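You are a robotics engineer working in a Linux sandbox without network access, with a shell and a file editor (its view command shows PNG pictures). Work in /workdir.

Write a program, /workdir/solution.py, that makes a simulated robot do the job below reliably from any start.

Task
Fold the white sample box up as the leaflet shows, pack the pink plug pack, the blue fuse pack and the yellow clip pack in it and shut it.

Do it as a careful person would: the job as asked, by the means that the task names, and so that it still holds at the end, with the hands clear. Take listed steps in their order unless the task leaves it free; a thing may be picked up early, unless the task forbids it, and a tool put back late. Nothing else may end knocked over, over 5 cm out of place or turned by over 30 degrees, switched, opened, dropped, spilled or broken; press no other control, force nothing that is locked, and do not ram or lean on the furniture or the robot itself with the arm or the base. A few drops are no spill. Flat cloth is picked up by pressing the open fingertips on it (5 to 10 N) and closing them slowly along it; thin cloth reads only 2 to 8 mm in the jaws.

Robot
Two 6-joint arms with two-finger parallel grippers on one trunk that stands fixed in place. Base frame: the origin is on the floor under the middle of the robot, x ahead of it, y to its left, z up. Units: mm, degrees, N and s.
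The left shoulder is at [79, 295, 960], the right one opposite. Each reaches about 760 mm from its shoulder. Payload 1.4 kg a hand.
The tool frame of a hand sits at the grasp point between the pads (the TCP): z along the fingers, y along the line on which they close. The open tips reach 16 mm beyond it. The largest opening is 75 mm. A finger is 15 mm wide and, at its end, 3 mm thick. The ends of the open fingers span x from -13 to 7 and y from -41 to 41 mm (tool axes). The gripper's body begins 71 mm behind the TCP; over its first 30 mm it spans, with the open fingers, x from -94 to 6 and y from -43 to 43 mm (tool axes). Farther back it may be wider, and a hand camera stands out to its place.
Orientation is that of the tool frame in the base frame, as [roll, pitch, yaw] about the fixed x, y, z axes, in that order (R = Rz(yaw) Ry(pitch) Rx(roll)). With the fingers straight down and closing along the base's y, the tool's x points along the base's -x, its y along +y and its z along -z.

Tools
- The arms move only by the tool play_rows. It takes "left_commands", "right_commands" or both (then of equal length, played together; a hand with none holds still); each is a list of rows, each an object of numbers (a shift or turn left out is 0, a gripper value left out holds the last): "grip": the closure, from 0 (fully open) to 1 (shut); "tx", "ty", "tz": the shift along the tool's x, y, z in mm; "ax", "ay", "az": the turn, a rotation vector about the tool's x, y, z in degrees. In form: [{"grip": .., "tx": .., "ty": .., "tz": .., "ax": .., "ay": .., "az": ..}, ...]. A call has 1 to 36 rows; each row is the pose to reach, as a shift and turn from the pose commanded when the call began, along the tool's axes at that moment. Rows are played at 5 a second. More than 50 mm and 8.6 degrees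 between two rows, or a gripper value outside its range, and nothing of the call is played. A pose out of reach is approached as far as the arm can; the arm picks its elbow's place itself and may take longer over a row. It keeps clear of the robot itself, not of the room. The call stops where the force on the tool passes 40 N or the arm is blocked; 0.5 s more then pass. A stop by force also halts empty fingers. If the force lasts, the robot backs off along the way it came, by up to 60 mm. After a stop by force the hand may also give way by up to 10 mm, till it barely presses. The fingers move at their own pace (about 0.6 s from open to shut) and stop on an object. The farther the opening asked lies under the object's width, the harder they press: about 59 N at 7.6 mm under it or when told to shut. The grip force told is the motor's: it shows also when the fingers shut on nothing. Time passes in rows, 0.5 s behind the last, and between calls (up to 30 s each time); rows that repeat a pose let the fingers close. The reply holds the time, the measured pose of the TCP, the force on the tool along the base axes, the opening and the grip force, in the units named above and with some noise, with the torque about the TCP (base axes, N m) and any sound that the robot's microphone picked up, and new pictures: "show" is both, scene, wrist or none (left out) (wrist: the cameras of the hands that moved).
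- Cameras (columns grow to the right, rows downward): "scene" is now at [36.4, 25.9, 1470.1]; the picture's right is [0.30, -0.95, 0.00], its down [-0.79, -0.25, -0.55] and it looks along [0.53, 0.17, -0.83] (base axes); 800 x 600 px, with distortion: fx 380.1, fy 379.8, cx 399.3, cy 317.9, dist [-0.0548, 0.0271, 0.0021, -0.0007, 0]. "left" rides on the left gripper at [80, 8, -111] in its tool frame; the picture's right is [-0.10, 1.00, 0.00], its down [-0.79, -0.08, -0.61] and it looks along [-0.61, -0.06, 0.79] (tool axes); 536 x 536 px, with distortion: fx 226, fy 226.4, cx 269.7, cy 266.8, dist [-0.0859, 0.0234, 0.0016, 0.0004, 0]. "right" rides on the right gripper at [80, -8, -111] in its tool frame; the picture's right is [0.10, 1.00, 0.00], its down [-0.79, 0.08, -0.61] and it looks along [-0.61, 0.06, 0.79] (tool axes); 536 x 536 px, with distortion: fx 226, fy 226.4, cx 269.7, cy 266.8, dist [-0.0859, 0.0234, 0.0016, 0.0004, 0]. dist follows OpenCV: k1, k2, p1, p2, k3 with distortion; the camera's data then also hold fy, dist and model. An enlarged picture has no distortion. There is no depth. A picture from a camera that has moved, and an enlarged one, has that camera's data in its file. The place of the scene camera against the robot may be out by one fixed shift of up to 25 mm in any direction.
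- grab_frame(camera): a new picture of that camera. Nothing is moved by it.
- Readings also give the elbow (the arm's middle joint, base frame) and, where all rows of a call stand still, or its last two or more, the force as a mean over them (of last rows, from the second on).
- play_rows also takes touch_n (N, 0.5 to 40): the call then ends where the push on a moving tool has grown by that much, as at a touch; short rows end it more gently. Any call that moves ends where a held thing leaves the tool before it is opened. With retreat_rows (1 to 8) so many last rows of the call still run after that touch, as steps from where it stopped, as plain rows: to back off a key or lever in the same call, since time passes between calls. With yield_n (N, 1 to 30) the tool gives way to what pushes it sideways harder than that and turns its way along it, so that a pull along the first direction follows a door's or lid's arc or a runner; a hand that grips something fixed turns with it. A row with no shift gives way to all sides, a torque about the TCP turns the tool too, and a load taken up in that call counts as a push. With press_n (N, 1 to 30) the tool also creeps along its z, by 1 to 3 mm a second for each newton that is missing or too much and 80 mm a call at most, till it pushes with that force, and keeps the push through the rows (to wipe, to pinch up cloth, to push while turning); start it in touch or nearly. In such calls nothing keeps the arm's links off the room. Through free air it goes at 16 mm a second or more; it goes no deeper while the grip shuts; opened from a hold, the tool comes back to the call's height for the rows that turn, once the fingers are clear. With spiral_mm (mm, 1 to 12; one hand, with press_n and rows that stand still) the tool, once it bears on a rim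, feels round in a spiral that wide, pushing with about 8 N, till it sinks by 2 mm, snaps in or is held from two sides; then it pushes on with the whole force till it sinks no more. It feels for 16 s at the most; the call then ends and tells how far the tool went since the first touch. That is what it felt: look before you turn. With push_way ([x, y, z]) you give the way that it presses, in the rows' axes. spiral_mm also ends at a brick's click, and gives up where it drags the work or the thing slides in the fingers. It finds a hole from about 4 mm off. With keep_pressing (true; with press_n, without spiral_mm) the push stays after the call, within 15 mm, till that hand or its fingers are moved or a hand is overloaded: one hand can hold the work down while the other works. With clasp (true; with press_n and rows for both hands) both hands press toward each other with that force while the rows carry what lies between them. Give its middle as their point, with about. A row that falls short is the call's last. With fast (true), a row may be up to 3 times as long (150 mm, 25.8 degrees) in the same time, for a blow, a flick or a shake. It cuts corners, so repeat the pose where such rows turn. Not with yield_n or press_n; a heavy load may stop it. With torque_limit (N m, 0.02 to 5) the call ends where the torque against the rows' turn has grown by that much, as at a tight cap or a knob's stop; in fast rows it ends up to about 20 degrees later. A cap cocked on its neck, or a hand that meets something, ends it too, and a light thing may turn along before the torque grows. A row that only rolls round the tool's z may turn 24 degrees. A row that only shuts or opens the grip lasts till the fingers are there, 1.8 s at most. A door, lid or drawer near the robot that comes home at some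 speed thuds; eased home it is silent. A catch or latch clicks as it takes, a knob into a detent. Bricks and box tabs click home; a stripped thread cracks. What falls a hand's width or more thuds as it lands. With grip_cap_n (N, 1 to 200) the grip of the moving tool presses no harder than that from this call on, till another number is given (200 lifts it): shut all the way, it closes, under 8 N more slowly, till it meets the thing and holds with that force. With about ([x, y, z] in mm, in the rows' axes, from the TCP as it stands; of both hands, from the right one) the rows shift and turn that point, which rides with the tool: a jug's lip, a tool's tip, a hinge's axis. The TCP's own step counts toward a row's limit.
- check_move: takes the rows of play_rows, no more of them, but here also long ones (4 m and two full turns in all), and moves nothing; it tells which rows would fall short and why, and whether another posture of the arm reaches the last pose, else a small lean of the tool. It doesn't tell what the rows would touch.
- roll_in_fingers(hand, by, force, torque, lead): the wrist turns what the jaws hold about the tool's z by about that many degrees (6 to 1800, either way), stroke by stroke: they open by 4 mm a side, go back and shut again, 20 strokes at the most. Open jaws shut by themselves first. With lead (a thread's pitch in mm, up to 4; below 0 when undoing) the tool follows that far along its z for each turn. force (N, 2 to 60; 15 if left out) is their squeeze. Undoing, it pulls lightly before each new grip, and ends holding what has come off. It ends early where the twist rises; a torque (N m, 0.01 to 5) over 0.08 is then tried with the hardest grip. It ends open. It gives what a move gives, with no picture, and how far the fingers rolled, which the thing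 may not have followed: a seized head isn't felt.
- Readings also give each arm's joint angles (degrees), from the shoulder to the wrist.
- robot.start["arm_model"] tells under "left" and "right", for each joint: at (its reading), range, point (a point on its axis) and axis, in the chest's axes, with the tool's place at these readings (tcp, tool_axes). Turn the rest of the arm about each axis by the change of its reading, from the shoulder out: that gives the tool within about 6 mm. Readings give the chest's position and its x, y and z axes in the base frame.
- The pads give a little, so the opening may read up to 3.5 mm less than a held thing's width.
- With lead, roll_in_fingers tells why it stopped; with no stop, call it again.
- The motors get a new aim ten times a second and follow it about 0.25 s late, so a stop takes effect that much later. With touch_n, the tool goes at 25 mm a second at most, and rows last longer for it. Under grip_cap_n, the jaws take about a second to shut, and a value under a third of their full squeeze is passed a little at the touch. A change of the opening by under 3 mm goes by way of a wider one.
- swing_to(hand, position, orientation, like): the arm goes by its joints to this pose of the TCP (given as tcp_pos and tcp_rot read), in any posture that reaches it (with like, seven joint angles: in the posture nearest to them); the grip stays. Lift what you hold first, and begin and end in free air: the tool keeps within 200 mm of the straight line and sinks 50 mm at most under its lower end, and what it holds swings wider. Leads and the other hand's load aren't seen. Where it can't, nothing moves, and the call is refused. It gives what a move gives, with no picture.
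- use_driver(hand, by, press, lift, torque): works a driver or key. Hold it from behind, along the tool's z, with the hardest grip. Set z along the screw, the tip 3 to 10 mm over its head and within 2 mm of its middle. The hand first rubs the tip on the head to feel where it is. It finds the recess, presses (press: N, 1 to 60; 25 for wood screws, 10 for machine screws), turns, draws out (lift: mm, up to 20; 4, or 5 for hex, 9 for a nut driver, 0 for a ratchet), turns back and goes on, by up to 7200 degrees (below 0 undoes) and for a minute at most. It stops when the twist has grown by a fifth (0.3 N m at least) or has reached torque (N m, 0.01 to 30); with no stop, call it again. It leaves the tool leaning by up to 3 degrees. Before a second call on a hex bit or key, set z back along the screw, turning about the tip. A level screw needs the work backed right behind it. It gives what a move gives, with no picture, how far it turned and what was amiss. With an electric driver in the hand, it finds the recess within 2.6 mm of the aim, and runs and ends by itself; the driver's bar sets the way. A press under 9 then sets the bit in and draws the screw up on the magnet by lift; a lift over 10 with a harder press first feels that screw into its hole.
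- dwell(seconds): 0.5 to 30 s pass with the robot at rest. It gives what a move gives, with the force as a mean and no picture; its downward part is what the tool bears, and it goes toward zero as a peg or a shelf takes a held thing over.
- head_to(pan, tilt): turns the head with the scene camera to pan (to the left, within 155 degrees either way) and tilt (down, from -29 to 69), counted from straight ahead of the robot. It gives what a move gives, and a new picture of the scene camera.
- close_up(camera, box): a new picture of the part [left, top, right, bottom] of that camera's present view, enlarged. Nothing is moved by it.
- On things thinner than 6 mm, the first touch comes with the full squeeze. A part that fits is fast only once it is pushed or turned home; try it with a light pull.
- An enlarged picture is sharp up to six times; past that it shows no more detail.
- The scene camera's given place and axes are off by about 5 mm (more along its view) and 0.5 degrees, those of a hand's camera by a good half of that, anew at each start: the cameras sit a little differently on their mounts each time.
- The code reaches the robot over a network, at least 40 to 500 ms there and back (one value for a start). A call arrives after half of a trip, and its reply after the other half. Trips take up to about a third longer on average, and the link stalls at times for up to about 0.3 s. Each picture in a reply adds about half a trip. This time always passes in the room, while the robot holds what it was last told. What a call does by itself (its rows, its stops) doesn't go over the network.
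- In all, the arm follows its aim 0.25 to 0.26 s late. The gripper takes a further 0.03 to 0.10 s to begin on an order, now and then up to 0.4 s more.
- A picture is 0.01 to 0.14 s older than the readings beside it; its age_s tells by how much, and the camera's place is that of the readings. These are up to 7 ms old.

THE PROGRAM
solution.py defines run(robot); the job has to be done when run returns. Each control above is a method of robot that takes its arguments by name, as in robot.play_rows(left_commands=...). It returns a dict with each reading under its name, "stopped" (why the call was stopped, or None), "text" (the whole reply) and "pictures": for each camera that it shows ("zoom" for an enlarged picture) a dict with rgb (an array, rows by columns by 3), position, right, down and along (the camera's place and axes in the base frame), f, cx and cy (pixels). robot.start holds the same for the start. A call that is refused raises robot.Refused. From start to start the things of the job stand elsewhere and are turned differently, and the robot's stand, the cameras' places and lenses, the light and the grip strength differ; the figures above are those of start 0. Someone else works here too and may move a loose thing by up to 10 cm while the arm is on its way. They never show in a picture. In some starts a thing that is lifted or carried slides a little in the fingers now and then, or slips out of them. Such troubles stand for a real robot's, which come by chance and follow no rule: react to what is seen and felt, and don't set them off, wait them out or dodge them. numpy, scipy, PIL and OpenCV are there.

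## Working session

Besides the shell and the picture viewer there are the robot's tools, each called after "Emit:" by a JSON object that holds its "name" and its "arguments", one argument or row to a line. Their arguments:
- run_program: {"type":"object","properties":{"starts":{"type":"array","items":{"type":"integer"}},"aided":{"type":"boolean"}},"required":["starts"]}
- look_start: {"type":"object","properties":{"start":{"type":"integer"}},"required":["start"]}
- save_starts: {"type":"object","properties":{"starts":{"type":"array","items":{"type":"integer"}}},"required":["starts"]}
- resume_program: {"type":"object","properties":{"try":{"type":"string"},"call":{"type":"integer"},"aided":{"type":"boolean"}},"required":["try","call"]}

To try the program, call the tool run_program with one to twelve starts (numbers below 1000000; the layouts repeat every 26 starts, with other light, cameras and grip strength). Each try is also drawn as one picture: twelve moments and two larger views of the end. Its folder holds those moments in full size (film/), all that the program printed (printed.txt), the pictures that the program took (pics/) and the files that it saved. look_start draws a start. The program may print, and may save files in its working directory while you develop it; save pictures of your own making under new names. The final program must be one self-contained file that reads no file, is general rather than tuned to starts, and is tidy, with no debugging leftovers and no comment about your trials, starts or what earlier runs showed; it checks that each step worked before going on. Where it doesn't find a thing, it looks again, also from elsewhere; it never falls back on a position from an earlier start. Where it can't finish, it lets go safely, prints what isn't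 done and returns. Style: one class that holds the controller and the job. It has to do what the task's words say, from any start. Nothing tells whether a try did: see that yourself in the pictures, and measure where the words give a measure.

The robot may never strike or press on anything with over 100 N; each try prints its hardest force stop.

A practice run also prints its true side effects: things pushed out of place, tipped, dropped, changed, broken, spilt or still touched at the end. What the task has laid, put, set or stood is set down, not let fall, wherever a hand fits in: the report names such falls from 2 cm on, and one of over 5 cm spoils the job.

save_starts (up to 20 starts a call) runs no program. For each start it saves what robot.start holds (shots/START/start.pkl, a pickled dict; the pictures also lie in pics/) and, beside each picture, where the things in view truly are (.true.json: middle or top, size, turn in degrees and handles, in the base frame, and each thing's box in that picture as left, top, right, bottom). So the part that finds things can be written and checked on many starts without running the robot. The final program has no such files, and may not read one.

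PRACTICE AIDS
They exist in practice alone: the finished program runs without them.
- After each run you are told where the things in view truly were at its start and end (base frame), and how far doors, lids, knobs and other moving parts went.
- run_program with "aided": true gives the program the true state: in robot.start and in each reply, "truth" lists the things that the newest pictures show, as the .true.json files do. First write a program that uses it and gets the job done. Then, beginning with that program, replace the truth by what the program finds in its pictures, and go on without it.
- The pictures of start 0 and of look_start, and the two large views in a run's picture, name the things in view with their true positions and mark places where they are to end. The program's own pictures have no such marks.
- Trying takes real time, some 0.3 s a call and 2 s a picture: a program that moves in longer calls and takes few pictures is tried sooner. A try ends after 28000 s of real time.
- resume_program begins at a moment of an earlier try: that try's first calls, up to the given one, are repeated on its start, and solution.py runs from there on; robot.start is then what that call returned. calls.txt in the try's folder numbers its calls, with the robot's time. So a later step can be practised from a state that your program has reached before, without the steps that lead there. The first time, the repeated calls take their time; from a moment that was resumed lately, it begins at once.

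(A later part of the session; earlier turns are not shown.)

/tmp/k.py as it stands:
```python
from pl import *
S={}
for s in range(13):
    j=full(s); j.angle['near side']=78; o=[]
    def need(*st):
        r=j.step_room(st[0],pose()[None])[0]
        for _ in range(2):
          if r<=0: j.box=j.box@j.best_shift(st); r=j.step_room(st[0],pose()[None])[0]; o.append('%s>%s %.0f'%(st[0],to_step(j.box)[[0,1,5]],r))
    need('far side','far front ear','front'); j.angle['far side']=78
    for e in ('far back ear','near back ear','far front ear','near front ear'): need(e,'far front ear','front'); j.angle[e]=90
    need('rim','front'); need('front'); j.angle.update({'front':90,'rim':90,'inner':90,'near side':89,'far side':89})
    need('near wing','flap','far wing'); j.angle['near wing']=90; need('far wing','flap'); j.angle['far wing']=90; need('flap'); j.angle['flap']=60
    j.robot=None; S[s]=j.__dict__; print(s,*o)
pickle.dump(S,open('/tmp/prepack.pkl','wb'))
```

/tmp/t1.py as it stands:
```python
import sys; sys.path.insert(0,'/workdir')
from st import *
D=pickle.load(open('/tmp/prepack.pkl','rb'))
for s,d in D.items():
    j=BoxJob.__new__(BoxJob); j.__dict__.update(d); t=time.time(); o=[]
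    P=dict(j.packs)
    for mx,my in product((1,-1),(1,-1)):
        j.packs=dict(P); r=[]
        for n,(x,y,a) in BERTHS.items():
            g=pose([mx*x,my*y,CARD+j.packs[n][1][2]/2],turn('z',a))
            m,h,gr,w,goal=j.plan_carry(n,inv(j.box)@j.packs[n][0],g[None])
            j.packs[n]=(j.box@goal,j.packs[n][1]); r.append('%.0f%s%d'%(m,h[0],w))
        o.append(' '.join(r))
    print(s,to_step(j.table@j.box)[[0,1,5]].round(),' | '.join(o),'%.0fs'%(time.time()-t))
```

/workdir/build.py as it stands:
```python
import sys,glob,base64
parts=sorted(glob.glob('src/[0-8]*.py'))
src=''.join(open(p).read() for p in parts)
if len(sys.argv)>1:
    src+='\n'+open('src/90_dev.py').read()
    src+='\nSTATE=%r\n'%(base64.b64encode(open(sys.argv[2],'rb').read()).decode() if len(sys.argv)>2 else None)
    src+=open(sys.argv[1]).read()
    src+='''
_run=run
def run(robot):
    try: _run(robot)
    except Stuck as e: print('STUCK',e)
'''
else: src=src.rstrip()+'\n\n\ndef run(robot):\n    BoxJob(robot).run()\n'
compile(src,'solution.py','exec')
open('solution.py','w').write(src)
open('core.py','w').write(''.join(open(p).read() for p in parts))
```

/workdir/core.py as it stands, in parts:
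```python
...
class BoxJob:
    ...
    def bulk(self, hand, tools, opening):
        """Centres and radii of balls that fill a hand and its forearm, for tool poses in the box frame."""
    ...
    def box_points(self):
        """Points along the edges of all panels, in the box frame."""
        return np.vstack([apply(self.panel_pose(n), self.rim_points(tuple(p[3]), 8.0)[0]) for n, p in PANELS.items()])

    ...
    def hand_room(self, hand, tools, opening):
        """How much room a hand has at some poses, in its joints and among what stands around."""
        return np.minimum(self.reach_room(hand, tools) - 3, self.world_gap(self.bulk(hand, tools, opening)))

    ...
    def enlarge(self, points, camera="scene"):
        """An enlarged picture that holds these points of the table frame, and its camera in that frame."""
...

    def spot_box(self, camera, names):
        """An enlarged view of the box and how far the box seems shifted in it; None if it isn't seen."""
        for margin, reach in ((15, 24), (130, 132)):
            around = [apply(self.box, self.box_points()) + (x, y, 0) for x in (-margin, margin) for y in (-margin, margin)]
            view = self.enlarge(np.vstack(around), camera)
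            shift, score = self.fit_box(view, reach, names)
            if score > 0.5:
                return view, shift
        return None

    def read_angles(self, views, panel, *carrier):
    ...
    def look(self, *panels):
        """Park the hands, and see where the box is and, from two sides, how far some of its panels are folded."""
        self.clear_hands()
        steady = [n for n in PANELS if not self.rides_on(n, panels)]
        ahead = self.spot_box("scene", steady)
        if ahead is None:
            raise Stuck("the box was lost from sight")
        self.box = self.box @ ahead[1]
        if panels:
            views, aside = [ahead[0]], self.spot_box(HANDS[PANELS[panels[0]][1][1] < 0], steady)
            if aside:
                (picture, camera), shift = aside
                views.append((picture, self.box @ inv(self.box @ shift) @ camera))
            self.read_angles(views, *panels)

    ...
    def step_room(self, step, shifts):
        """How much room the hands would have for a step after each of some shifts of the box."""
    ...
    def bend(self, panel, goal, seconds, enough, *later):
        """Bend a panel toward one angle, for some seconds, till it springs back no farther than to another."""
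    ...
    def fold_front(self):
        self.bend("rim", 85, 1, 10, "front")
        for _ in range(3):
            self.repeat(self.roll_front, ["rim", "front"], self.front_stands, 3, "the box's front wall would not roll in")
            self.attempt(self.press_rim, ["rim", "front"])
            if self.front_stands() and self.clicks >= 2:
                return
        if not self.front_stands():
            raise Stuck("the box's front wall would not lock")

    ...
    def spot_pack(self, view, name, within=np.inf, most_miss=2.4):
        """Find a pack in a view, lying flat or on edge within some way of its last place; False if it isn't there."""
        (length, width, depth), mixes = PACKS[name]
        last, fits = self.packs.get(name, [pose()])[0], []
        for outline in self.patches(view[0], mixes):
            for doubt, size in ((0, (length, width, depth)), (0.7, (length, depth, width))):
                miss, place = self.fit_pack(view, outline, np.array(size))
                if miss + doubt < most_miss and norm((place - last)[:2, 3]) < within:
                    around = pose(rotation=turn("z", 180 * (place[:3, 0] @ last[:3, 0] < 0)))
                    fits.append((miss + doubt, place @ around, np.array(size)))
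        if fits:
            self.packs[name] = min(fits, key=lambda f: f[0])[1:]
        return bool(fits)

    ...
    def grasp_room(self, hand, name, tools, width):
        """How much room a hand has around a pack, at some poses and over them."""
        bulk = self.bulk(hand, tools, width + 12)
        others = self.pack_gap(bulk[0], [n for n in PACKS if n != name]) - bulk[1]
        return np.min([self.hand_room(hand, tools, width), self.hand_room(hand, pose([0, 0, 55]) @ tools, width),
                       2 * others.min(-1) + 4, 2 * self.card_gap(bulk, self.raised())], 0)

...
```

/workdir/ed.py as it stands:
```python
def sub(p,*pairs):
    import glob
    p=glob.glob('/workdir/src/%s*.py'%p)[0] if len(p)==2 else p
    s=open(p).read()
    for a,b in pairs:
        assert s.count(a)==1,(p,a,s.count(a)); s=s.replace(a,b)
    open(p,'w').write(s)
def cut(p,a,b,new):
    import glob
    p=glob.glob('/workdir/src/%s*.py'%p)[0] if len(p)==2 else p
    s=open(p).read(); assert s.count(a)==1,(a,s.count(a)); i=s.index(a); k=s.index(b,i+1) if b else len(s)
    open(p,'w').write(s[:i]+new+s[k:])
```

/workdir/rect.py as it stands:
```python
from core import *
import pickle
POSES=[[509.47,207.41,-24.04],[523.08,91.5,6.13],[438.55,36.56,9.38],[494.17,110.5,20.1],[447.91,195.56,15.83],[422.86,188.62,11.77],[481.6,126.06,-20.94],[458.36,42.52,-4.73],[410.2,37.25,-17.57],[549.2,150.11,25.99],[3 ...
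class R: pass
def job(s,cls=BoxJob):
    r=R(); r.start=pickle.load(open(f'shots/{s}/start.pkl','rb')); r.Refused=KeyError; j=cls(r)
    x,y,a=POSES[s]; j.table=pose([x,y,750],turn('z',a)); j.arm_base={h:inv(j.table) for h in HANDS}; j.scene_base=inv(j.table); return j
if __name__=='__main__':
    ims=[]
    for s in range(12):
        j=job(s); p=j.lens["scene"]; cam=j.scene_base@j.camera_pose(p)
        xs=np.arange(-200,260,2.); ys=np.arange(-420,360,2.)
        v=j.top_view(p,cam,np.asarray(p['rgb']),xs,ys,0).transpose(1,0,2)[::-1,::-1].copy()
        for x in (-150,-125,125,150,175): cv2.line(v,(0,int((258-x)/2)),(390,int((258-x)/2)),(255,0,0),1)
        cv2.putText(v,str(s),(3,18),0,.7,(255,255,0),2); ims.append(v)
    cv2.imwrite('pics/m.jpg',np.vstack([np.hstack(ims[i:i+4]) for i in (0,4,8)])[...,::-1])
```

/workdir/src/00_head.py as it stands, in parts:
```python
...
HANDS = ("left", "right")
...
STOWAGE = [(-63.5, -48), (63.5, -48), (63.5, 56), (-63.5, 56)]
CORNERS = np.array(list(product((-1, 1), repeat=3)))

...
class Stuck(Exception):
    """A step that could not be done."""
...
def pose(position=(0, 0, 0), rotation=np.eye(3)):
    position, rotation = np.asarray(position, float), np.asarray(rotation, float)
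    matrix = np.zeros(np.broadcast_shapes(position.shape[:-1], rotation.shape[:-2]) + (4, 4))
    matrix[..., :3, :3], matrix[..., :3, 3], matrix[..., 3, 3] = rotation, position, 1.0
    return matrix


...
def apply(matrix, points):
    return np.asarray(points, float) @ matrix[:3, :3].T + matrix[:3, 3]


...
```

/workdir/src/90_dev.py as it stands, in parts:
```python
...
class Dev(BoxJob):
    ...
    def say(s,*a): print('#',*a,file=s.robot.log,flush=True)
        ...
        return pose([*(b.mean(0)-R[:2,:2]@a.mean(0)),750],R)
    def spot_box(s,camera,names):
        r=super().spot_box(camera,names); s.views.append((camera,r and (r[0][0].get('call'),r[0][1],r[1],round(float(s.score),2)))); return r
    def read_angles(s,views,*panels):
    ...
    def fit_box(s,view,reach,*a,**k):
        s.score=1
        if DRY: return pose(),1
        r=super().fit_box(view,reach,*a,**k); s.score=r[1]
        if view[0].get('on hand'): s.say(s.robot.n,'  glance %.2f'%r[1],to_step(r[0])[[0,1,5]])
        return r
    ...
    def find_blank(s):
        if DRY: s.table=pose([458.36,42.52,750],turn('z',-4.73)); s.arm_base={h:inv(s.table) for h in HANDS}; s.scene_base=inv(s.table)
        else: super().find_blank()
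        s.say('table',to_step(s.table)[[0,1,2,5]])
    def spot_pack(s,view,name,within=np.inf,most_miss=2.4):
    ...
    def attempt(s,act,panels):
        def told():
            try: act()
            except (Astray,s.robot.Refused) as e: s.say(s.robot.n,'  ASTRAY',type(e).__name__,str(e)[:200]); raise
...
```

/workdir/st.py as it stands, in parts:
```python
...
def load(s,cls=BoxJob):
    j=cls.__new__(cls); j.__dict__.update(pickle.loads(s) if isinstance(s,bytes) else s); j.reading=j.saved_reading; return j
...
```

```bash
cd /workdir && sed -i '$s/array(/np.array(/g' src/90_dev.py && time ./b f1 - - '.' | cut -c1-130
```

```text
# table [458.4  42.5 750.   -4.7]
# 3   pack pink  (array([ -72.3, -275.8,   89.7]), array([62, 36, 19]))
# 3   pack blue  (array([ 115.3, -650.5,   10.4]), array([50, 30, 18]))
# 3   pack yell  (array([  48. , -227.4,  -65.2]), array([55, 40, 19]))
# 13   cal left 5 False [-0.  -0.1 -0.1 -2.5  0.2 -0.9] res [0.1 0.  0.1 0.  0.1 0. ] sag [ 0.   0.2 -0.   0.  -0.  -0. ]
# 15   cal left 6 False [-0.  -0.1 -0.1 -2.6  0.2 -0.9] res [0.1 0.1 0.1 0.1 0.1 0. ] sag [-0.   0.2  0.1 -0.1 -0.1 -0.1]
# 17   cal left 7 False [-0.  -0.1 -0.1 -2.6  0.2 -0.9] res [0.2 0.1 0.1 0.1 0.1 0. ] sag [ 0.   0.2  0.1 -0.1  0.  -0. ]
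# 19 LOOK t39/7/7 1.0  [0. 0. 0.]  
# 29   cal right 5 False [ 0.   0.1  0.2  2.8  4.  -1.1] res [0.  0.  0.1 0.  0.  0. ] sag [-0.1  0.2  0.1 -0.   0.   0.1]
# 31   cal right 6 False [ 0.   0.1  0.2  2.8  4.  -1.1] res [0.  0.  0.1 0.  0.  0. ] sag [-0.   0.2  0.1 -0.1  0.1  0. ]
# 33   cal right 7 False [ 0.   0.1  0.2  2.8  4.  -1.1] res [0.  0.  0.1 0.  0.  0. ] sag [-0.   0.2  0.2 -0.1 -0.   0.1]
# 35 LOOK t79/10/10 1.0  [0. 0. 0.]  
#   pinch near side 30 ('left', array([-71.5,  22. ]), (-1, 15)) inset 27
# 44 LOOK t106/10/10 1.0 1.0 c0.00 [0. 0. 0.] NS=45 
#   pinch near side 26 ('left', array([-71.5,  22. ]), (-1, 15)) inset 39
# 55 LOOK t142/11/11 1.0 1.0 c0.00 [0. 0. 0.] NS=90 
#   pinch far side 30 ('right', array([ 71.5, -45. ]), (1, 30)) inset 27
# 64 LOOK t166/11/11 1.0 1.0 c0.00 [0. 0. 0.] FS=45 
#   pinch far side 30 ('left', array([71.5, 22. ]), (1, -15)) inset 39
# 75 LOOK t203/12/12 1.0 1.0 c0.00 [0. 0. 0.] FS=90 
# 89 LOOK t242/14/14 1.0 1.0 c0.00 [0. 0. 0.] FS=90 FBE=90 
# 103 LOOK t280/16/16 1.0 1.0 c0.00 [0. 0. 0.] NS=90 NBE=90 
# 116 LOOK t319/18/20 1.0 1.0 c0.00 [0. 0. 0.] FS=90 FFE=90 
# 130 LOOK t358/20/22 1.0 1.0 c0.00 [0. 0. 0.] NS=90 NFE=90 
#   pinch rim 30 ('right', array([   0. , -104.6]), (1, 15)) inset 24
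# 139 LOOK t380/20/22 1.0 1.0 c0.00 [0. 0. 0.] rim=10 
#   way front ('right', 'front', 1) 8
#   follow right [-18  56 -22  25   2   8]
#   press ['far back ear', 'near back ear']
#   follow right [-20.  60.   0.  30.   0.   0.]
# 182 LOOK t461/22/24 1.0 1.0 c0.00 [0. 0. 0.] front=90 rim=90 
#   way front ('right', 'front', 1) 8
#   follow right [-3.8 60.   0.   0.   0.   0. ]
# 193 LOOK t480/22/24 1.0 1.0 c0.00 [0. 0. 0.] front=90 rim=90 
#   way front ('right', 'front', 1) 8
#   follow right [-3.8 60.   0.   0.   0.   0. ]
# 204 LOOK t498/22/24 1.0 1.0 c0.00 [0. 0. 0.] front=90 rim=90 
#   way front ('right', 'front', 1) 8
#   follow right [-3.8 60.   0.   0.   0.   0. ]
# 215 LOOK t517/22/24 1.0 1.0 c0.00 [0. 0. 0.] front=90 rim=90 
#   pinch near wing 26 ('left', array([-67., 171.]), (1, 0)) inset 35
# 223 LOOK t536/23/25 1.0 1.0 c0.00 [0. 0. 0.] NW=45 
#   pinch near wing 22 ('left', array([-67., 171.]), (1, 0)) inset 41
# 233 LOOK t561/23/25 1.0 1.0 c0.00 [0. 0. 0.] NW=90 
#   pinch far wing 30 ('left', array([ 67., 171.]), (1, 0)) inset 35
# 242 LOOK t587/23/26 1.0 1.0 c0.00 [0. 0. 0.] FW=45 
#   pinch far wing 30 ('left', array([ 67., 171.]), (1, 0)) inset 41
# 253 LOOK t619/24/26 1.0 1.0 c0.00 [0. 0. 0.] FW=90 
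#   pinch flap 30 ('left', array([  0. , 217.6]), (-1, 0)) inset 36
# 262 LOOK t638/24/26 1.0 1.0 c0.00 [0. 0. 0.] flap=45 
#   pinch flap 30 ('left', array([-20. , 217.6]), (-1, 0)) inset 40
# 273 LOOK t658/24/27 1.0 1.0 c0.00 [0. 0. 0.] flap=58 
#   carry pink plug pack left 36 lean 42 [ 25.  23. 180.]
# 292 LOOK t689/29/31 1.0  [0. 0. 0.]  
#   carry blue fuse pack right 30 lean 24 [ 26. -23.   0.]
# 311 LOOK t720/47/49 1.0  [0. 0. 0.]  
#   carry yellow clip pack right 55 lean 12 [-36.   3. -90.]
# 328 LOOK t745/47/50 1.0  [0. 0. 0.]  
#   way lid ('right', 'front', 1) 12
#   way lid ('left', 'back', -1) -8
#   follow right [  3.4  31.  -14.    0.    0.   -1.5]
#   follow left [122.   45.  -45.    0.    0.   -1.5]
#   follow right [-3.3 27.   0.   0.   0.   8. ]
#   follow left [-28 127 -42   0   2   1]
#   follow right [  4.   34.  -48.    0.    0.5   0. ]
#   follow left [-70  92 -28   0   1   2]
#   follow right [-36.  112.9 -33.   34.    1.3   2.2]
#   follow left [12  0 -8  0  0 15]
#   follow right [-38.  75.   0.  34.   0.   0.]
#   follow left [ 30 100 -12   0   0   0]
# 401 LOOK t845/48/50 1.0 1.0 c0.00 [0. 0. 0.] back=87 lid=93 
The box is folded, packed and shut.
dry ok 48s
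real	0m48.671s
user	0m50.506s
sys	0m0.615s
```

```bash
cd /workdir && python3 - <<'E'
from pl import *
for s in range(13):
    j=job(s); T={}
    for f in glob.glob(f'shots/{s}/pics/*.true.json'):
        d=json.load(open(f)); d=d if isinstance(d,list) else d.get('things',d); T.update({t['name']:t for t in d})
    print(s,' '.join('%s(%d,%d,%d)'%(n[:12],*apply(inv(j.table),t.get('centre') or t.get('top'))) for n,t in T.items() if not n.startswith('white sample') and (t.get('centre') or t.get('top'))))
print([(n,t.get('size')) for n,t in T.items() if not n.startswith('white')])
E
```

```text
0 pink plug pa(30,-296,9) blue fuse pa(168,-237,9) yellow clip (137,-175,9) orange pilot(179,-573,39) pin fit test(243,-545,15)
1 pink plug pa(-134,-186,9) blue fuse pa(-50,-221,9) yellow clip (33,-243,9) blue trial p(-105,-347,44) red trial pl(-112,-411,44) white twin a(-8,-392,36)
2 pink plug pa(-123,-174,9) blue fuse pa(-45,-210,9) yellow clip (24,-239,9) blue trial p(-90,-341,44) red trial pl(-100,-405,44) white twin a(4,-392,36) orange pilot(-141,-560,39)
3 pink plug pa(-117,-236,9) blue fuse pa(-175,-152,9) yellow clip (-12,-231,9) blue trial p(-165,-339,44) red trial pl(-188,-400,44)
4 pink plug pa(-110,-295,9) blue fuse pa(8,-216,9) yellow clip (-89,-193,9) blue trial p(-153,-383,44) red trial pl(-171,-445,44)
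5 pink plug pa(-90,-224,9) blue fuse pa(-28,-319,9) yellow clip (18,-257,9) blue trial p(-99,-391,44) red trial pl(-113,-455,44) white twin a(-7,-446,36)
6 pink plug pa(83,-282,9) blue fuse pa(164,-195,9) yellow clip (-9,-210,9) blue trial p(114,-374,44) red trial pl(138,-435,44)
7 pink plug pa(-78,-274,9) blue fuse pa(20,-330,9) yellow clip (44,-226,9) blue trial p(-19,-410,44) red trial pl(-14,-475,44) white twin a(84,-437,36)
8 pink plug pa(48,-306,9) blue fuse pa(-55,-209,9) yellow clip (115,-253,9) blue trial p(68,-400,44) red trial pl(88,-462,44) white twin a(176,-402,36)
9 pink plug pa(-130,-159,9) blue fuse pa(-126,-253,9) yellow clip (-40,-221,9) orange pilot(-311,-504,39) red trial pl(-228,-367,44) pin fit test(-248,-535,15)
10 pink plug pa(0,-238,9) blue fuse pa(70,-225,9) yellow clip (131,-189,9) blue trial p(25,-345,44) red trial pl(34,-410,44) white twin a(131,-367,36)
11 pink plug pa(-130,-199,9) blue fuse pa(-110,-298,9) yellow clip (-52,-240,9) blue trial p(-122,-362,44) red trial pl(-134,-426,44) white twin a(-28,-416,36)
12 pink plug pa(-86,-158,9) blue fuse pa(-14,-225,9) yellow clip (-83,-271,9) blue trial p(-50,-351,44) red trial pl(-51,-416,44) white twin a(51,-388,36)
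[('pink plug pack', [62.0, 36.0, 19.0]), ('blue fuse pack', [50.0, 30.0, 18.0]), ('yellow clip pack', [55.0, 40.0, 19.0]), ('blue trial plug', [28.0, 16.0, 58.0]), ('red trial plug', [28.0, 16.0, 58.0])]
```

View /workdir/shots/7/pics/000_scene.png

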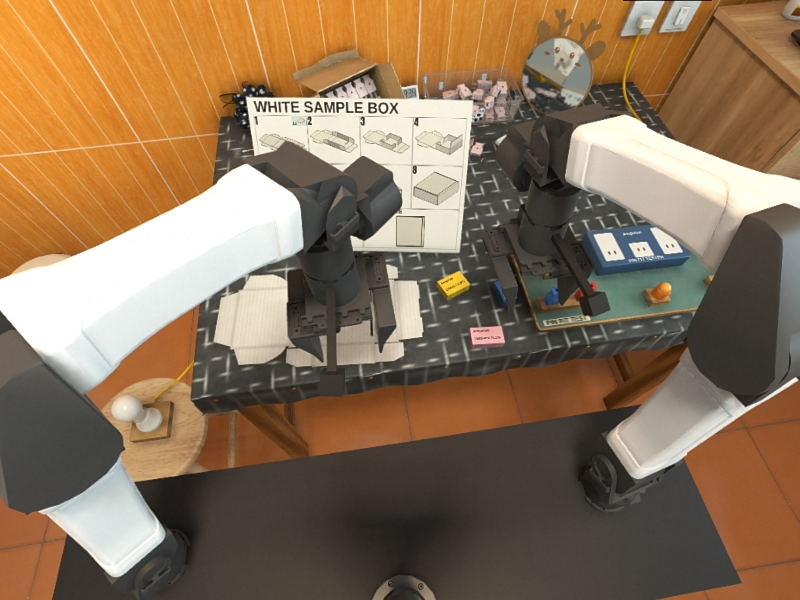

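```bash
cd /workdir && python3 - <<'E'
from ed import *
sub('00',('''CORNERS = np''','''CROWDED_BEYOND, CROWD_HEIGHT = 320.0, 75.0  # this far before the blank's floor, other things stand among the packs
CORNERS = np'''))
sub('60',('''                if miss + doubt < most_miss and''','''                doubt += miss < np.inf and 0.02 * max(-place[1, 3] - CROWDED_BEYOND - 15, 0)
                if miss + doubt < most_miss and'''),
('''        return np.min([self.hand_room(hand, tools, width), self.hand_room(hand, pose([0, 0, 55]) @ tools, width),
                       2 * others.min(-1) + 4,''','''        _, y, z = np.moveaxis(apply(self.box, bulk[0]), -1, 0)
        crowd = np.max([y + CROWDED_BEYOND, z - CROWD_HEIGHT, 48 - norm(bulk[0][..., :2] - tools[:, None, :2, 3], axis=-1)], 0)
        return np.min([self.hand_room(hand, tools, width), self.hand_room(hand, pose([0, 0, 55]) @ tools, width),
                       (crowd - bulk[1]).min(-1) + 4, 2 * others.min(-1) + 4,'''))
sub('/tmp/k.py',("need('flap'); j.angle['flap']=60","need('flap','lid'); j.angle['flap']=60; need('lid'); o.append('lid %.0f'%j.step_room('lid',pose()[None])[0])"),("need('near wing','flap','far wing')","need('near wing','flap','far wing','lid')"),("need('far wing','flap')","need('far wing','flap','lid')"))
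E
cp /tmp/k.py k.py; python3 k.py; python3 /tmp/t1.py
```

```text
0 far side>[ -24. -105.    0.] 10 lid>[ -48. -120.    0.] 11 lid 11
1 far side>[-24.  15.   6.] 33 far front ear>[-48.  12.   6.] 16 near wing>[ -9. -14.   0.] 17 lid 14
2 lid 100
3 far front ear>[-36.  15.   0.] 13 near wing>[-12.   0.   0.] 29 lid 20
4 far front ear>[-60.  30.   6.] 11 near wing>[-30. -27.   0.] 10 lid 15
5 lid>[-12. -15.   0.] 12 lid 12
6 far side>[-36. -15.  -6.] 38 lid>[-38. -30.   0.] 15 lid 15
7 lid 74
8 lid 96
9 far front ear>[-108.   75.   -6.] 16 near wing>[-59. -36.  -6.] 13 lid 8
10 lid 48
11 lid 23
12 far side>[-36.  15.  18.] 79 far front ear>[-63.  22.  18.] 11 near wing>[-22. -28.  -6.] 13 lid 11
0 [417. 117. -24.] 5l36 -5l30 -1r55 | -0l36 2l30 -4l40 | 2l36 -5l30 1l55 | -0l36 -10l30 1l55 2s
1 [516.  77.   6.] -0l36 -7l30 4r55 | -2l36 1l30 2r55 | 1l36 -0r30 -26r55 | -1l36 1r30 -26r55 4s
2 [439.  37.   9.] 7l36 4r50 8r55 | -2r36 6r30 5r55 | 8r36 4r50 8r55 | -1r36 6r30 5r55 4s
3 [483. 106.  20.] -16l62 3l30 7r55 | -12r36 7l30 5r55 | -8r36 3l30 3r55 | -3r36 8l30 1r55 3s
4 [427. 161.  16.] 5l36 -0l30 9l55 | -6l36 6l30 7l55 | -3l36 3l50 8l55 | -6l36 3l50 5l55 3s
5 [414. 171.  12.] 8l36 -8l30 2l55 | -0l36 -8l30 3l55 | 8l36 -6r30 6l55 | -0l36 -9l30 4l55 4s
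6 [436. 112. -21.] 5l36 -3r50 9l55 | -10r36 0r50 6l55 | -3l36 1r50 8l55 | -8r36 2r50 5l55 4s
7 [458.  43.  -5.] 5l36 -5r30 9r55 | -3r36 -7r30 6r55 | 3r36 -5r30 -2r40 | -2r36 -3r30 2r55 4s
8 [410.  37. -18.] 2r36 2l50 -1r55 | -2r36 8r30 -0r55 | 2r36 3r30 -1r40 | -0r36 8r30 -3r40 3s
9 [512.  92.  20.] 7l36 -16r30 -1r55 | -8l36 -17r30 -2r55 | 4l36 -6r30 3r55 | -6l62 -7r30 -3r55 3s
10 [375. 131.  -7.] 8l36 3r50 8r55 | -0l36 6l30 5r55 | 8l36 3r50 7l55 | -0l36 3l50 4l55 4s
11 [404. 164.  11.] 8l36 -1l30 8l55 | -0l36 -1l30 6l55 | 7l36 -1l30 8l55 | -0l36 -3l30 5l55 5s
12 [478. 109.  -5.] 8l36 -2l50 -2l40 | -1l36 2l30 -3l40 | 8l36 2l50 -4l40 | -1l36 2l50 -2l40 4s
```

```bash
cd /workdir && python3 - <<'E'
from ed import *
sub('25',('''    def spot_box(self, camera, names):
        """An enlarged view of the box and how far the box seems shifted in it; None if it isn't seen."""
        for margin, reach in ((15, 24), (130, 132)):
            around = [apply(self.box, self.box_points()) + (x, y, 0) for x in (-margin, margin) for y in (-margin, margin)]
            view = self.enlarge(np.vstack(around), camera)
            shift, score = self.fit_box(view, reach, names)
            if score > 0.5:
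                return view, shift
        return None
''','''    def spot_box(self, camera, names, reach=24):
        """An enlarged view of the box and how far the box seems shifted in it; None if it isn't seen within some reach."""
        view = self.enlarge(np.vstack([apply(self.box, self.box_points()) + c * (reach - 9, reach - 9, 0) for c in CORNERS]), camera)
        shift, score = self.fit_box(view, reach, names)
        return (view, shift) if score > 0.5 else None
'''),('''        ahead = self.spot_box("scene", steady)
        if ahead is None:''','''        looks = (self.spot_box(camera, steady, reach) for camera in ("scene", *HANDS) for reach in (24, 132))
        ahead = next(filter(None, looks), None)
        if ahead is None:'''))
sub('50',('self.bend("rim", 85, 1, 10,','self.bend("rim", 85, 1, 14,'))
sub('90',('def spot_box(s,camera,names):\n        r=super().spot_box(camera,names)','def spot_box(s,camera,*a):\n        r=super().spot_box(camera,*a)'),
('''        def told():
''','''        if LIMIT*60<time.time()-BUILT<4*3600: raise Stuck('wall clock limit')
        def told():
'''),("s.say('table',","s.say('began',int(s.t0-BUILT),'table',"))
sub('build.py',("    src+=open(sys.argv[1]).read()","    import time; src+='BUILT=%d; LIMIT=62\\n'%time.time()\n    src+=open(sys.argv[1]).read()"))
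E
./b f1 - - 'ASTRAY|began'
```

```text
# began 1 table [458.4  42.5 750.   -4.7]
The box is folded, packed and shut.
dry ok 26s
```

Emit:
{"name": "run_program", "arguments": {
  "starts": [0,1,3,4,5,6,7,8,9,10,11,12],
  "aided": true
}}

```text
start 0: the program ran to its end; ended at 762 s after 304 calls; force stops 0; side effects: sample box on the floor; picture: runs/072_start0/film.png
truly, at the start (base frame, mm): white sample box middle [509.0, 208.0, 751.0], turned -24.0 degrees; pink plug pack middle [416.0, -76.0, 759.0], turned 49.0 degrees; white sample box inside top [510.0, 209.0, 753.0], turned -24.0 degrees; blue fuse pack middle [567.0, -78.0, 759.0], turned 167.0 degrees; yellow clip pack middle [564.0, -9.0, 759.0], turned -68.0 degrees; white sample box left front ear middle [389.0, 168.0, 751.0], turned to -0.0 degrees (shut 90.0, open 0.0); white sample box left side middle [424.0, 246.0, 751.0], turned to -0.0 degrees (shut 90.0, open 0.0); orange pilot light middle [440.0, -390.0, 789.0], turned -90.0 degrees; white sample box front wall middle [475.0, 132.0, 751.0], turned to -0.0 degrees (shut 90.0, open 0.0); white sample box wall top middle [465.0, 109.0, 751.0], turned to -0.0 degrees (shut 90.0, open 0.0); white sample box left back ear middle [458.0, 321.0, 751.0], turned to 0.0 degrees (shut 90.0, open 0.0); white sample box inner wall middle [455.0, 86.0, 751.0], turned to 0.0 degrees (shut 90.0, open 0.0); white sample box back wall middle [543.0, 283.0, 751.0], turned to -0.0 degrees (shut 90.0, open 0.0); white sample box left lid wing middle [501.0, 391.0, 751.0], turned to 0.0 degrees (shut 90.0, open 0.0); pin fit test work board middle [510.0, -390.0, 765.0], turned -90.0 degrees; white sample box right front ear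 middle [559.0, 92.0, 751.0], turned to -0.0 degrees (shut 90.0, open 0.0)
truly, at the end (base frame, mm): white sample box middle [303.0, -414.0, 2.0], turned 4.0 degrees; pink plug pack middle [416.0, -76.0, 759.0], turned 49.0 degrees; white sample box inside top [303.0, -412.0, 3.0], turned 4.0 degrees; blue fuse pack middle [567.0, -78.0, 759.0], turned 167.0 degrees; yellow clip pack middle [564.0, -9.0, 759.0], turned -68.0 degrees; orange pilot light middle [440.0, -390.0, 789.0], turned -90.0 degrees; red trial plug middle [455.0, -230.0, 794.0], turned -89.0 degrees; pin fit test work board middle [510.0, -390.0, 765.0], turned -90.0 degrees; pin fit tester middle [558.0, -390.0, 780.0], turned -90.0 degrees; blue trial plug middle [455.0, -165.0, 794.0], turned -90.0 degrees
truly, parts that move: white sample box left front ear turns from 90 (shut) to 0 (open) degrees: -0 at the start, -0 to 146.1 on the way, 89.3 at the end; white sample box left side turns from 90 (shut) to 0 (open) degrees: -0 at the start, -0 to 131 on the way, 85.4 at the end; white sample box front wall turns from 90 (shut) to 0 (open) degrees: -0 at the start, -0.4 to 91.8 on the way, 88 at the end; white sample box wall top turns from 90 (shut) to 0 (open) degrees: -0 at the start, -0 to 55 on the way, 37.9 at the end; white sample box left back ear turns from 90 (shut) to 0 (open) degrees: 0 at the start, 0 to 151.3 on the way, 89.2 at the end; white sample box inner wall turns from 90 (shut) to 0 (open) degrees: 0 at the start, 0 to 123.7 on the way, 104.8 at the end; white sample box back wall turns from 90 (shut) to 0 (open) degrees: -0 at the start, -0.8 to 1 on the way, 1 at the end; white sample box left lid wing turns from 90 (shut) to 0 (open) degrees: 0 at the start, 0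 to 0 on the way, 0 at the end
Stopped: the box was lost from sight. Not done: locking the front wall, folding the lid's wings and flap, packing, shutting the box.

start 1: the program ran to its end; ended at 1302 s after 522 calls; force stops 1, the hardest at 40 N; side effects: none; picture: runs/072_start1/film.png
truly, at the start (base frame, mm): white sample box middle [523.0, 91.0, 751.0], turned 6.0 degrees; pink plug pack middle [409.0, -108.0, 759.0], turned -138.0 degrees; white sample box inside top [523.0, 93.0, 753.0], turned 6.0 degrees; blue fuse pack middle [497.0, -134.0, 759.0], turned -69.0 degrees; yellow clip pack middle [582.0, -147.0, 759.0], turned -74.0 degrees; blue trial plug middle [455.0, -265.0, 794.0], turned -90.0 degrees; white sample box left back ear middle [422.0, 164.0, 751.0], turned to 0.0 degrees (shut 90.0, open 0.0); red trial plug middle [455.0, -330.0, 794.0], turned -90.0 degrees; white sample box left side middle [430.0, 82.0, 751.0], turned to 0.0 degrees (shut 90.0, open 0.0); white sample box left lid wing middle [423.0, 246.0, 752.0], turned to 0.0 degrees (shut 90.0, open 0.0); white sample box left front ear middle [439.0, -3.0, 751.0], turned to -0.0 degrees (shut 90.0, open 0.0); white twin adaptor middle [557.0, -300.0, 786.0], turned -90.0 degrees; white sample box back wall middle [514.0, 174.0, 751.0], turned to 0.0 degrees (shut 90.0, open 0.0); white sample box lid middle [506.0, 252.0, 752.0], turned to 0.0 degrees (shut 90.0, open 0.0); white sample box inner wall middle [537.0, -41.0, 751.0], turned to -0.0 degrees (shut 90.0, open 0.0); white sample box front wall middle [532.0, 9.0, 751.0], turned to 0.0 degrees (shut 90.0, open 0.0)
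truly, at the end (base frame, mm): white sample box middle [390.0, 114.0, 752.0], turned 1.0 degrees; pink plug pack middle [409.0, -107.0, 759.0], turned -138.0 degrees; white sample box inside top [390.0, 116.0, 753.0], turned 1.0 degrees; blue fuse pack middle [497.0, -134.0, 759.0], turned -69.0 degrees; yellow clip pack middle [582.0, -147.0, 759.0], turned -74.0 degrees; orange pilot light middle [440.0, -490.0, 789.0], turned -90.0 degrees; white sample box left lid wing middle [304.0, 277.0, 752.0], turned to 0.1 degrees (shut 90.0, open 0.0); white sample box lid flap middle [386.0, 349.0, 752.0], turned to 0.0 degrees (shut 90.0, open 0.0); red trial plug middle [455.0, -330.0, 794.0], turned -90.0 degrees; white sample box lid middle [387.0, 275.0, 752.0], turned to -0.0 degrees (shut 90.0, open 0.0); blue trial plug middle [455.0, -265.0, 794.0], turned -90.0 degrees; white sample box left back ear middle [338.0, 171.0, 777.0], turned to 90.1 degrees (shut 90.0, open 0.0); pin fit test work board middle [510.0, -490.0, 765.0], turned -90.0 degrees; white sample box back wall middle [388.0, 197.0, 751.0], turned to 0.0 degrees (shut 90.0, open 0.0); white sample box right lid wing middle [470.0, 279.0, 752.0], turned to 0.1 degrees (shut 90.0, open 0.0); white sample box right back ear middle [441.0, 176.0, 777.0], turned to 83.6 degrees (shut 90.0, open 0.0)
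truly, parts that move: white sample box left back ear turns from 90 (shut) to 0 (open) degrees: 0 at the start, -1.9 to 152.2 on the way, 90.1 at the end; white sample box left side turns from 90 (shut) to 0 (open) degrees: 0 at the start, 0 to 135.2 on the way, 80.8 at the end; white sample box left lid wing turns from 90 (shut) to 0 (open) degrees: 0 at the start, 0 to 0.1 on the way, 0.1 at the end; white sample box left front ear turns from 90 (shut) to 0 (open) degrees: -0 at the start, -1.9 to 140.7 on the way, 82.5 at the end; white sample box back wall turns from 90 (shut) to 0 (open) degrees: 0 at the start, -0.1 to 0.6 on the way, 0 at the end; white sample box lid turns from 90 (shut) to 0 (open) degrees: 0 at the start, -0.2 to 0.5 on the way, -0 at the end; white sample box inner wall turns from 90 (shut) to 0 (open) degrees: -0 at the start, -0.2 to 13.7 on the way, 3 at the end; white sample box front wall turns from 90 (shut) to 0 (open) degrees: 0 at the start, -0.1 to 2.6 on the way, -0 at the end
Stopped: the box's front wall would not roll in. Not done: locking the front wall, folding the lid's wings and flap, packing, shutting the box.

start 3: the program ran to its end; ended at 482 s after 160 calls; force stops 0; side effects: none; picture: runs/072_start3/film.png
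truly, at the start (base frame, mm): white sample box middle [494.0, 110.0, 751.0], turned 20.0 degrees; pink plug pack middle [465.0, -152.0, 759.0], turned -113.0 degrees; white sample box inside top [493.0, 112.0, 753.0], turned 20.0 degrees; blue fuse pack middle [382.0, -93.0, 759.0], turned -161.0 degrees; yellow clip pack middle [562.0, -111.0, 759.0], turned -81.0 degrees; white sample box left back ear middle [378.0, 156.0, 751.0], turned to 0.0 degrees (shut 90.0, open 0.0); white sample box left side middle [406.0, 79.0, 751.0], turned to 0.0 degrees (shut 90.0, open 0.0); white sample box left lid wing middle [360.0, 236.0, 751.0], turned to 0.0 degrees (shut 90.0, open 0.0); white sample box left front ear middle [436.0, -2.0, 751.0], turned to -0.0 degrees (shut 90.0, open 0.0); white sample box back wall middle [465.0, 189.0, 751.0], turned to -0.0 degrees (shut 90.0, open 0.0); blue trial plug middle [455.0, -265.0, 794.0], turned -90.0 degrees; white sample box lid middle [439.0, 262.0, 751.0], turned to -0.0 degrees (shut 90.0, open 0.0); white sample box front wall middle [522.0, 32.0, 751.0], turned to -0.0 degrees (shut 90.0, open 0.0); white sample box wall top middle [531.0, 9.0, 751.0], turned to -0.0 degrees (shut 90.0, open 0.0); red trial plug middle [455.0, -330.0, 794.0], turned -90.0 degrees; white sample box inner wall middle [539.0, -14.0, 751.0], turned to 0.0 degrees (shut 90.0, open 0.0)
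truly, at the end (base frame, mm): white sample box middle [475.0, 104.0, 752.0], turned 21.0 degrees; pink plug pack middle [465.0, -152.0, 759.0], turned -113.0 degrees; white sample box inside top [475.0, 106.0, 753.0], turned 21.0 degrees; blue fuse pack middle [382.0, -93.0, 759.0], turned -161.0 degrees; yellow clip pack middle [562.0, -111.0, 759.0], turned -81.0 degrees; orange pilot light middle [440.0, -490.0, 789.0], turned -90.0 degrees; white sample box lid flap middle [392.0, 324.0, 752.0], turned to -0.0 degrees (shut 90.0, open 0.0); red trial plug middle [455.0, -330.0, 794.0], turned -90.0 degrees; white sample box left lid wing middle [340.0, 228.0, 752.0], turned to -0.0 degrees (shut 90.0, open 0.0); blue trial plug middle [455.0, -265.0, 794.0], turned -90.0 degrees; white sample box lid middle [418.0, 255.0, 752.0], turned to -0.1 degrees (shut 90.0, open 0.0); pin fit test work board middle [510.0, -490.0, 765.0], turned -90.0 degrees; white sample box left back ear middle [375.0, 154.0, 772.0], turned to 0.1 degrees (shut 90.0, open 0.0); white sample box right lid wing middle [494.0, 287.0, 752.0], turned to 0.0 degrees (shut 90.0, open 0.0); pin fit tester middle [558.0, -490.0, 780.0], turned -90.0 degrees; white twin adaptor middle [557.0, -300.0, 786.0], turned -90.0 degrees
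truly, parts that move: white sample box left back ear turns from 90 (shut) to 0 (open) degrees: 0 at the start, 0 to 0.1 on the way, 0.1 at the end; white sample box left side turns from 90 (shut) to 0 (open) degrees: 0 at the start, 0 to 130.9 on the way, 77.1 at the end; white sample box left lid wing turns from 90 (shut) to 0 (open) degrees: 0 at the start, 0 to 0 on the way, -0 at the end; white sample box left front ear turns from 90 (shut) to 0 (open) degrees: -0 at the start, -0 to -0 on the way, -0 at the end; white sample box back wall turns from 90 (shut) to 0 (open) degrees: -0 at the start, -0 to 0.3 on the way, 0 at the end; white sample box lid turns from 90 (shut) to 0 (open) degrees: -0 at the start, -0.1 to -0 on the way, -0.1 at the end; white sample box front wall turns from 90 (shut) to 0 (open) degrees: -0 at the start, -0 to 0.1 on the way, 0.1 at the end; white sample box wall top turns from 90 (shut) to 0 (open) degrees: -0 at the start, -0 to -0 on the way, -0 at the end
Stopped: the box's far side would not fold up. Not done: folding the sides up, folding the ears in, locking the front wall, folding the lid's wings and flap, packing, shutting the box.

start 4: the program ran to its end; ended at 498 s after 172 calls; force stops 0; side effects: none; picture: runs/072_start4/film.png
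truly, at the start (base frame, mm): white sample box middle [448.0, 196.0, 751.0], turned 16.0 degrees; pink plug pack middle [422.0, -119.0, 759.0], turned -90.0 degrees; white sample box inside top [447.0, 197.0, 753.0], turned 16.0 degrees; blue fuse pack middle [515.0, -10.0, 759.0], turned -71.0 degrees; yellow clip pack middle [415.0, -15.0, 759.0], turned -84.0 degrees; white sample box left side middle [358.0, 170.0, 751.0], turned to -0.0 degrees (shut 90.0, open 0.0); blue trial plug middle [405.0, -215.0, 794.0], turned -90.0 degrees; white sample box left back ear middle [336.0, 250.0, 751.0], turned to 0.0 degrees (shut 90.0, open 0.0); white sample box left front ear middle [381.0, 88.0, 751.0], turned to -0.0 degrees (shut 90.0, open 0.0); white sample box back wall middle [425.0, 276.0, 751.0], turned to -0.0 degrees (shut 90.0, open 0.0); red trial plug middle [405.0, -280.0, 794.0], turned -90.0 degrees; white sample box front wall middle [470.0, 115.0, 751.0], turned to -0.0 degrees (shut 90.0, open 0.0); white sample box left lid wing middle [323.0, 331.0, 751.0], turned to 0.0 degrees (shut 90.0, open 0.0); white sample box wall top middle [477.0, 91.0, 751.0], turned to -0.0 degrees (shut 90.0, open 0.0); white sample box lid middle [404.0, 351.0, 751.0], turned to -0.0 degrees (shut 90.0, open 0.0); white sample box inner wall middle [484.0, 68.0, 751.0], turned to 0.0 degrees (shut 90.0, open 0.0)
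truly, at the end (base frame, mm): white sample box middle [442.0, 195.0, 751.0], turned 15.0 degrees; pink plug pack middle [422.0, -119.0, 759.0], turned -90.0 degrees; white sample box inside top [442.0, 196.0, 753.0], turned 15.0 degrees; blue fuse pack middle [515.0, -10.0, 759.0], turned -71.0 degrees; yellow clip pack middle [415.0, -15.0, 759.0], turned -84.0 degrees; orange pilot light middle [390.0, -440.0, 789.0], turned -90.0 degrees; white sample box left lid wing middle [319.0, 331.0, 752.0], turned to 0.0 degrees (shut 90.0, open 0.0); white sample box lid flap middle [380.0, 421.0, 752.0], turned to -0.0 degrees (shut 90.0, open 0.0); white sample box left back ear middle [347.0, 254.0, 772.0], turned to -0.2 degrees (shut 90.0, open 0.0); red trial plug middle [405.0, -280.0, 794.0], turned -90.0 degrees; white sample box lid middle [399.0, 350.0, 752.0], turned to -0.1 degrees (shut 90.0, open 0.0); pin fit test work board middle [460.0, -440.0, 765.0], turned -90.0 degrees; blue trial plug middle [405.0, -215.0, 794.0], turned -90.0 degrees; white sample box back wall middle [420.0, 275.0, 752.0], turned to 0.1 degrees (shut 90.0, open 0.0); white sample box right lid wing middle [478.0, 375.0, 752.0], turned to -0.0 degrees (shut 90.0, open 0.0); pin fit tester middle [508.0, -440.0, 780.0], turned -90.0 degrees
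truly, parts that move: white sample box left side turns from 90 (shut) to 0 (open) degrees: -0 at the start, -0 to 134 on the way, 79.2 at the end; white sample box left back ear turns from 90 (shut) to 0 (open) degrees: 0 at the start, -0.2 to 0.1 on the way, -0.2 at the end; white sample box left front ear turns from 90 (shut) to 0 (open) degrees: -0 at the start, -0.1 to -0 on the way, -0.1 at the end; white sample box back wall turns from 90 (shut) to 0 (open) degrees: -0 at the start, -0 to 0.2 on the way, 0.1 at the end; white sample box front wall turns from 90 (shut) to 0 (open) degrees: -0 at the start, -0 to 0.1 on the way, 0.1 at the end; white sample box left lid wing turns from 90 (shut) to 0 (open) degrees: 0 at the start, 0 to 0 on the way, 0 at the end; white sample box wall top turns from 90 (shut) to 0 (open) degrees: -0 at the start, -0 to -0 on the way, -0 at the end; white sample box lid turns from 90 (shut) to 0 (open) degrees: -0 at the start, -0.1 to -0 on the way, -0.1 at the end
Stopped: the box's far side would not fold up. Not done: folding the sides up, folding the ears in, locking the front wall, folding the lid's wings and flap, packing, shutting the box.

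start 5: the program ran to its end; ended at 543 s after 172 calls; force stops 0; side effects: none; picture: runs/072_start5/film.png
truly, at the start (base frame, mm): white sample box middle [423.0, 189.0, 751.0], turned 12.0 degrees; pink plug pack middle [380.0, -50.0, 759.0], turned -110.0 degrees; white sample box inside top [422.0, 190.0, 753.0], turned 12.0 degrees; blue fuse pack middle [460.0, -130.0, 759.0], turned 178.0 degrees; yellow clip pack middle [494.0, -60.0, 759.0], turned -109.0 degrees; white sample box left side middle [331.0, 170.0, 751.0], turned to -0.0 degrees (shut 90.0, open 0.0); white sample box left front ear middle [349.0, 86.0, 751.0], turned to -0.0 degrees (shut 90.0, open 0.0); blue trial plug middle [405.0, -215.0, 794.0], turned -90.0 degrees; white sample box left back ear middle [315.0, 251.0, 751.0], turned to 0.0 degrees (shut 90.0, open 0.0); white sample box front wall middle [439.0, 107.0, 751.0], turned to -0.0 degrees (shut 90.0, open 0.0); red trial plug middle [405.0, -280.0, 794.0], turned -90.0 degrees; white sample box wall top middle [444.0, 83.0, 751.0], turned to -0.0 degrees (shut 90.0, open 0.0); white sample box inner wall middle [449.0, 59.0, 751.0], turned to 0.0 degrees (shut 90.0, open 0.0); white sample box back wall middle [406.0, 270.0, 751.0], turned to -0.0 degrees (shut 90.0, open 0.0); white sample box left lid wing middle [308.0, 332.0, 751.0], turned to 0.0 degrees (shut 90.0, open 0.0); white twin adaptor middle [507.0, -250.0, 786.0], turned -90.0 degrees
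truly, at the end (base frame, mm): white sample box middle [419.0, 189.0, 751.0], turned 11.0 degrees; pink plug pack middle [380.0, -50.0, 759.0], turned -110.0 degrees; white sample box inside top [419.0, 191.0, 753.0], turned 11.0 degrees; blue fuse pack middle [460.0, -130.0, 759.0], turned 178.0 degrees; yellow clip pack middle [494.0, -60.0, 759.0], turned -109.0 degrees; orange pilot light middle [390.0, -440.0, 789.0], turned -90.0 degrees; white sample box left lid wing middle [305.0, 333.0, 752.0], turned to -0.0 degrees (shut 90.0, open 0.0); white sample box lid flap middle [372.0, 419.0, 751.0], turned to -0.0 degrees (shut 90.0, open 0.0); white sample box left back ear middle [328.0, 255.0, 772.0], turned to 0.1 degrees (shut 90.0, open 0.0); white sample box lid middle [387.0, 347.0, 752.0], turned to -0.0 degrees (shut 90.0, open 0.0); red trial plug middle [405.0, -280.0, 794.0], turned -90.0 degrees; pin fit test work board middle [460.0, -440.0, 765.0], turned -90.0 degrees; white sample box back wall middle [402.0, 270.0, 752.0], turned to 0.0 degrees (shut 90.0, open 0.0); blue trial plug middle [405.0, -215.0, 794.0], turned -90.0 degrees; white sample box right lid wing middle [468.0, 366.0, 752.0], turned to 0.0 degrees (shut 90.0, open 0.0); pin fit tester middle [508.0, -440.0, 780.0], turned -90.0 degrees
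truly, parts that move: white sample box left side turns from 90 (shut) to 0 (open) degrees: -0 at the start, -0 to 131.6 on the way, 77.8 at the end; white sample box left front ear turns from 90 (shut) to 0 (open) degrees: -0 at the start, -0 to -0 on the way, -0 at the end; white sample box left back ear turns from 90 (shut) to 0 (open) degrees: 0 at the start, 0 to 0.1 on the way, 0.1 at the end; white sample box front wall turns from 90 (shut) to 0 (open) degrees: -0 at the start, -0 to 0.3 on the way, 0.1 at the end; white sample box wall top turns from 90 (shut) to 0 (open) degrees: -0 at the start, -0 to -0 on the way, -0 at the end; white sample box inner wall turns from 90 (shut) to 0 (open) degrees: 0 at the start, 0 to 0 on the way, -0 at the end; white sample box back wall turns from 90 (shut) to 0 (open) degrees: -0 at the start, -0 to 0.2 on the way, 0 at the end; white sample box left lid wing turns from 90 (shut) to 0 (open) degrees: 0 at the start, 0 to 0 on the way, -0 at the end
Stopped: the box's far side would not fold up. Not done: folding the sides up, folding the ears in, locking the front wall, folding the lid's wings and flap, packing, shutting the box.

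start 6: the program ran to its end; ended at 754 s after 325 calls; force stops 0; side effects: sample box front is still touched; sample box inner is still touched; sample box left dust is still touched; picture: runs/072_start6/film.png
truly, at the start (base frame, mm): white sample box middle [481.0, 126.0, 751.0], turned -21.0 degrees; pink plug pack middle [459.0, -168.0, 759.0], turned -96.0 degrees; white sample box inside top [482.0, 128.0, 753.0], turned -21.0 degrees; blue fuse pack middle [565.0, -115.0, 759.0], turned -118.0 degrees; yellow clip pack middle [398.0, -67.0, 759.0], turned 91.0 degrees; white sample box left side middle [394.0, 160.0, 751.0], turned to -0.0 degrees (shut 90.0, open 0.0); white sample box left front ear middle [364.0, 80.0, 751.0], turned to -0.0 degrees (shut 90.0, open 0.0); white sample box left back ear middle [424.0, 237.0, 751.0], turned to 0.0 degrees (shut 90.0, open 0.0); white sample box front wall middle [451.0, 48.0, 751.0], turned to -0.0 degrees (shut 90.0, open 0.0); white sample box wall top middle [443.0, 25.0, 751.0], turned to -0.0 degrees (shut 90.0, open 0.0); white sample box inner wall middle [434.0, 2.0, 751.0], turned to 0.0 degrees (shut 90.0, open 0.0); blue trial plug middle [455.0, -265.0, 794.0], turned -90.0 degrees; white sample box back wall middle [511.0, 204.0, 751.0], turned to -0.0 degrees (shut 90.0, open 0.0); white sample box left lid wing middle [463.0, 309.0, 751.0], turned to 0.0 degrees (shut 90.0, open 0.0); red trial plug middle [455.0, -330.0, 794.0], turned -90.0 degrees; white sample box lid middle [539.0, 277.0, 751.0], turned to -0.0 degrees (shut 90.0, open 0.0)
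truly, at the end (base frame, mm): white sample box middle [200.0, -382.0, 961.0], turned 7.0 degrees; pink plug pack middle [459.0, -168.0, 759.0], turned -96.0 degrees; white sample box inside top [200.0, -380.0, 962.0], turned 7.0 degrees; blue fuse pack middle [565.0, -115.0, 759.0], turned -118.0 degrees; yellow clip pack middle [398.0, -67.0, 759.0], turned 91.0 degrees; white sample box inner wall middle [239.0, -413.0, 988.0], turned to 116.8 degrees (shut 90.0, open 0.0); white sample box front wall middle [240.0, -428.0, 987.0], turned to 89.6 degrees (shut 90.0, open 0.0); white sample box wall top middle [256.0, -415.0, 1000.0], turned to 39.3 degrees (shut 90.0, open 0.0); white sample box left front ear middle [212.0, -428.0, 1023.0], turned to 89.5 degrees (shut 90.0, open 0.0); white sample box left side middle [171.0, -378.0, 1031.0], turned to 86.4 degrees (shut 90.0, open 0.0); white sample box right side middle [259.0, -367.0, 915.0], turned to 86.4 degrees (shut 90.0, open 0.0); white sample box left back ear middle [164.0, -325.0, 1000.0], turned to 92.3 degrees (shut 90.0, open 0.0); white sample box right back ear middle [221.0, -315.0, 923.0], turned to 87.0 degrees (shut 90.0, open 0.0); white sample box back wall middle [167.0, -308.0, 944.0], turned to 1.9 degrees (shut 90.0, open 0.0); white sample box lid middle [139.0, -237.0, 929.0], turned to 1.3 degrees (shut 90.0, open 0.0); white sample box left lid wing middle [88.0, -240.0, 995.0], turned to 0.2 degrees (shut 90.0, open 0.0)
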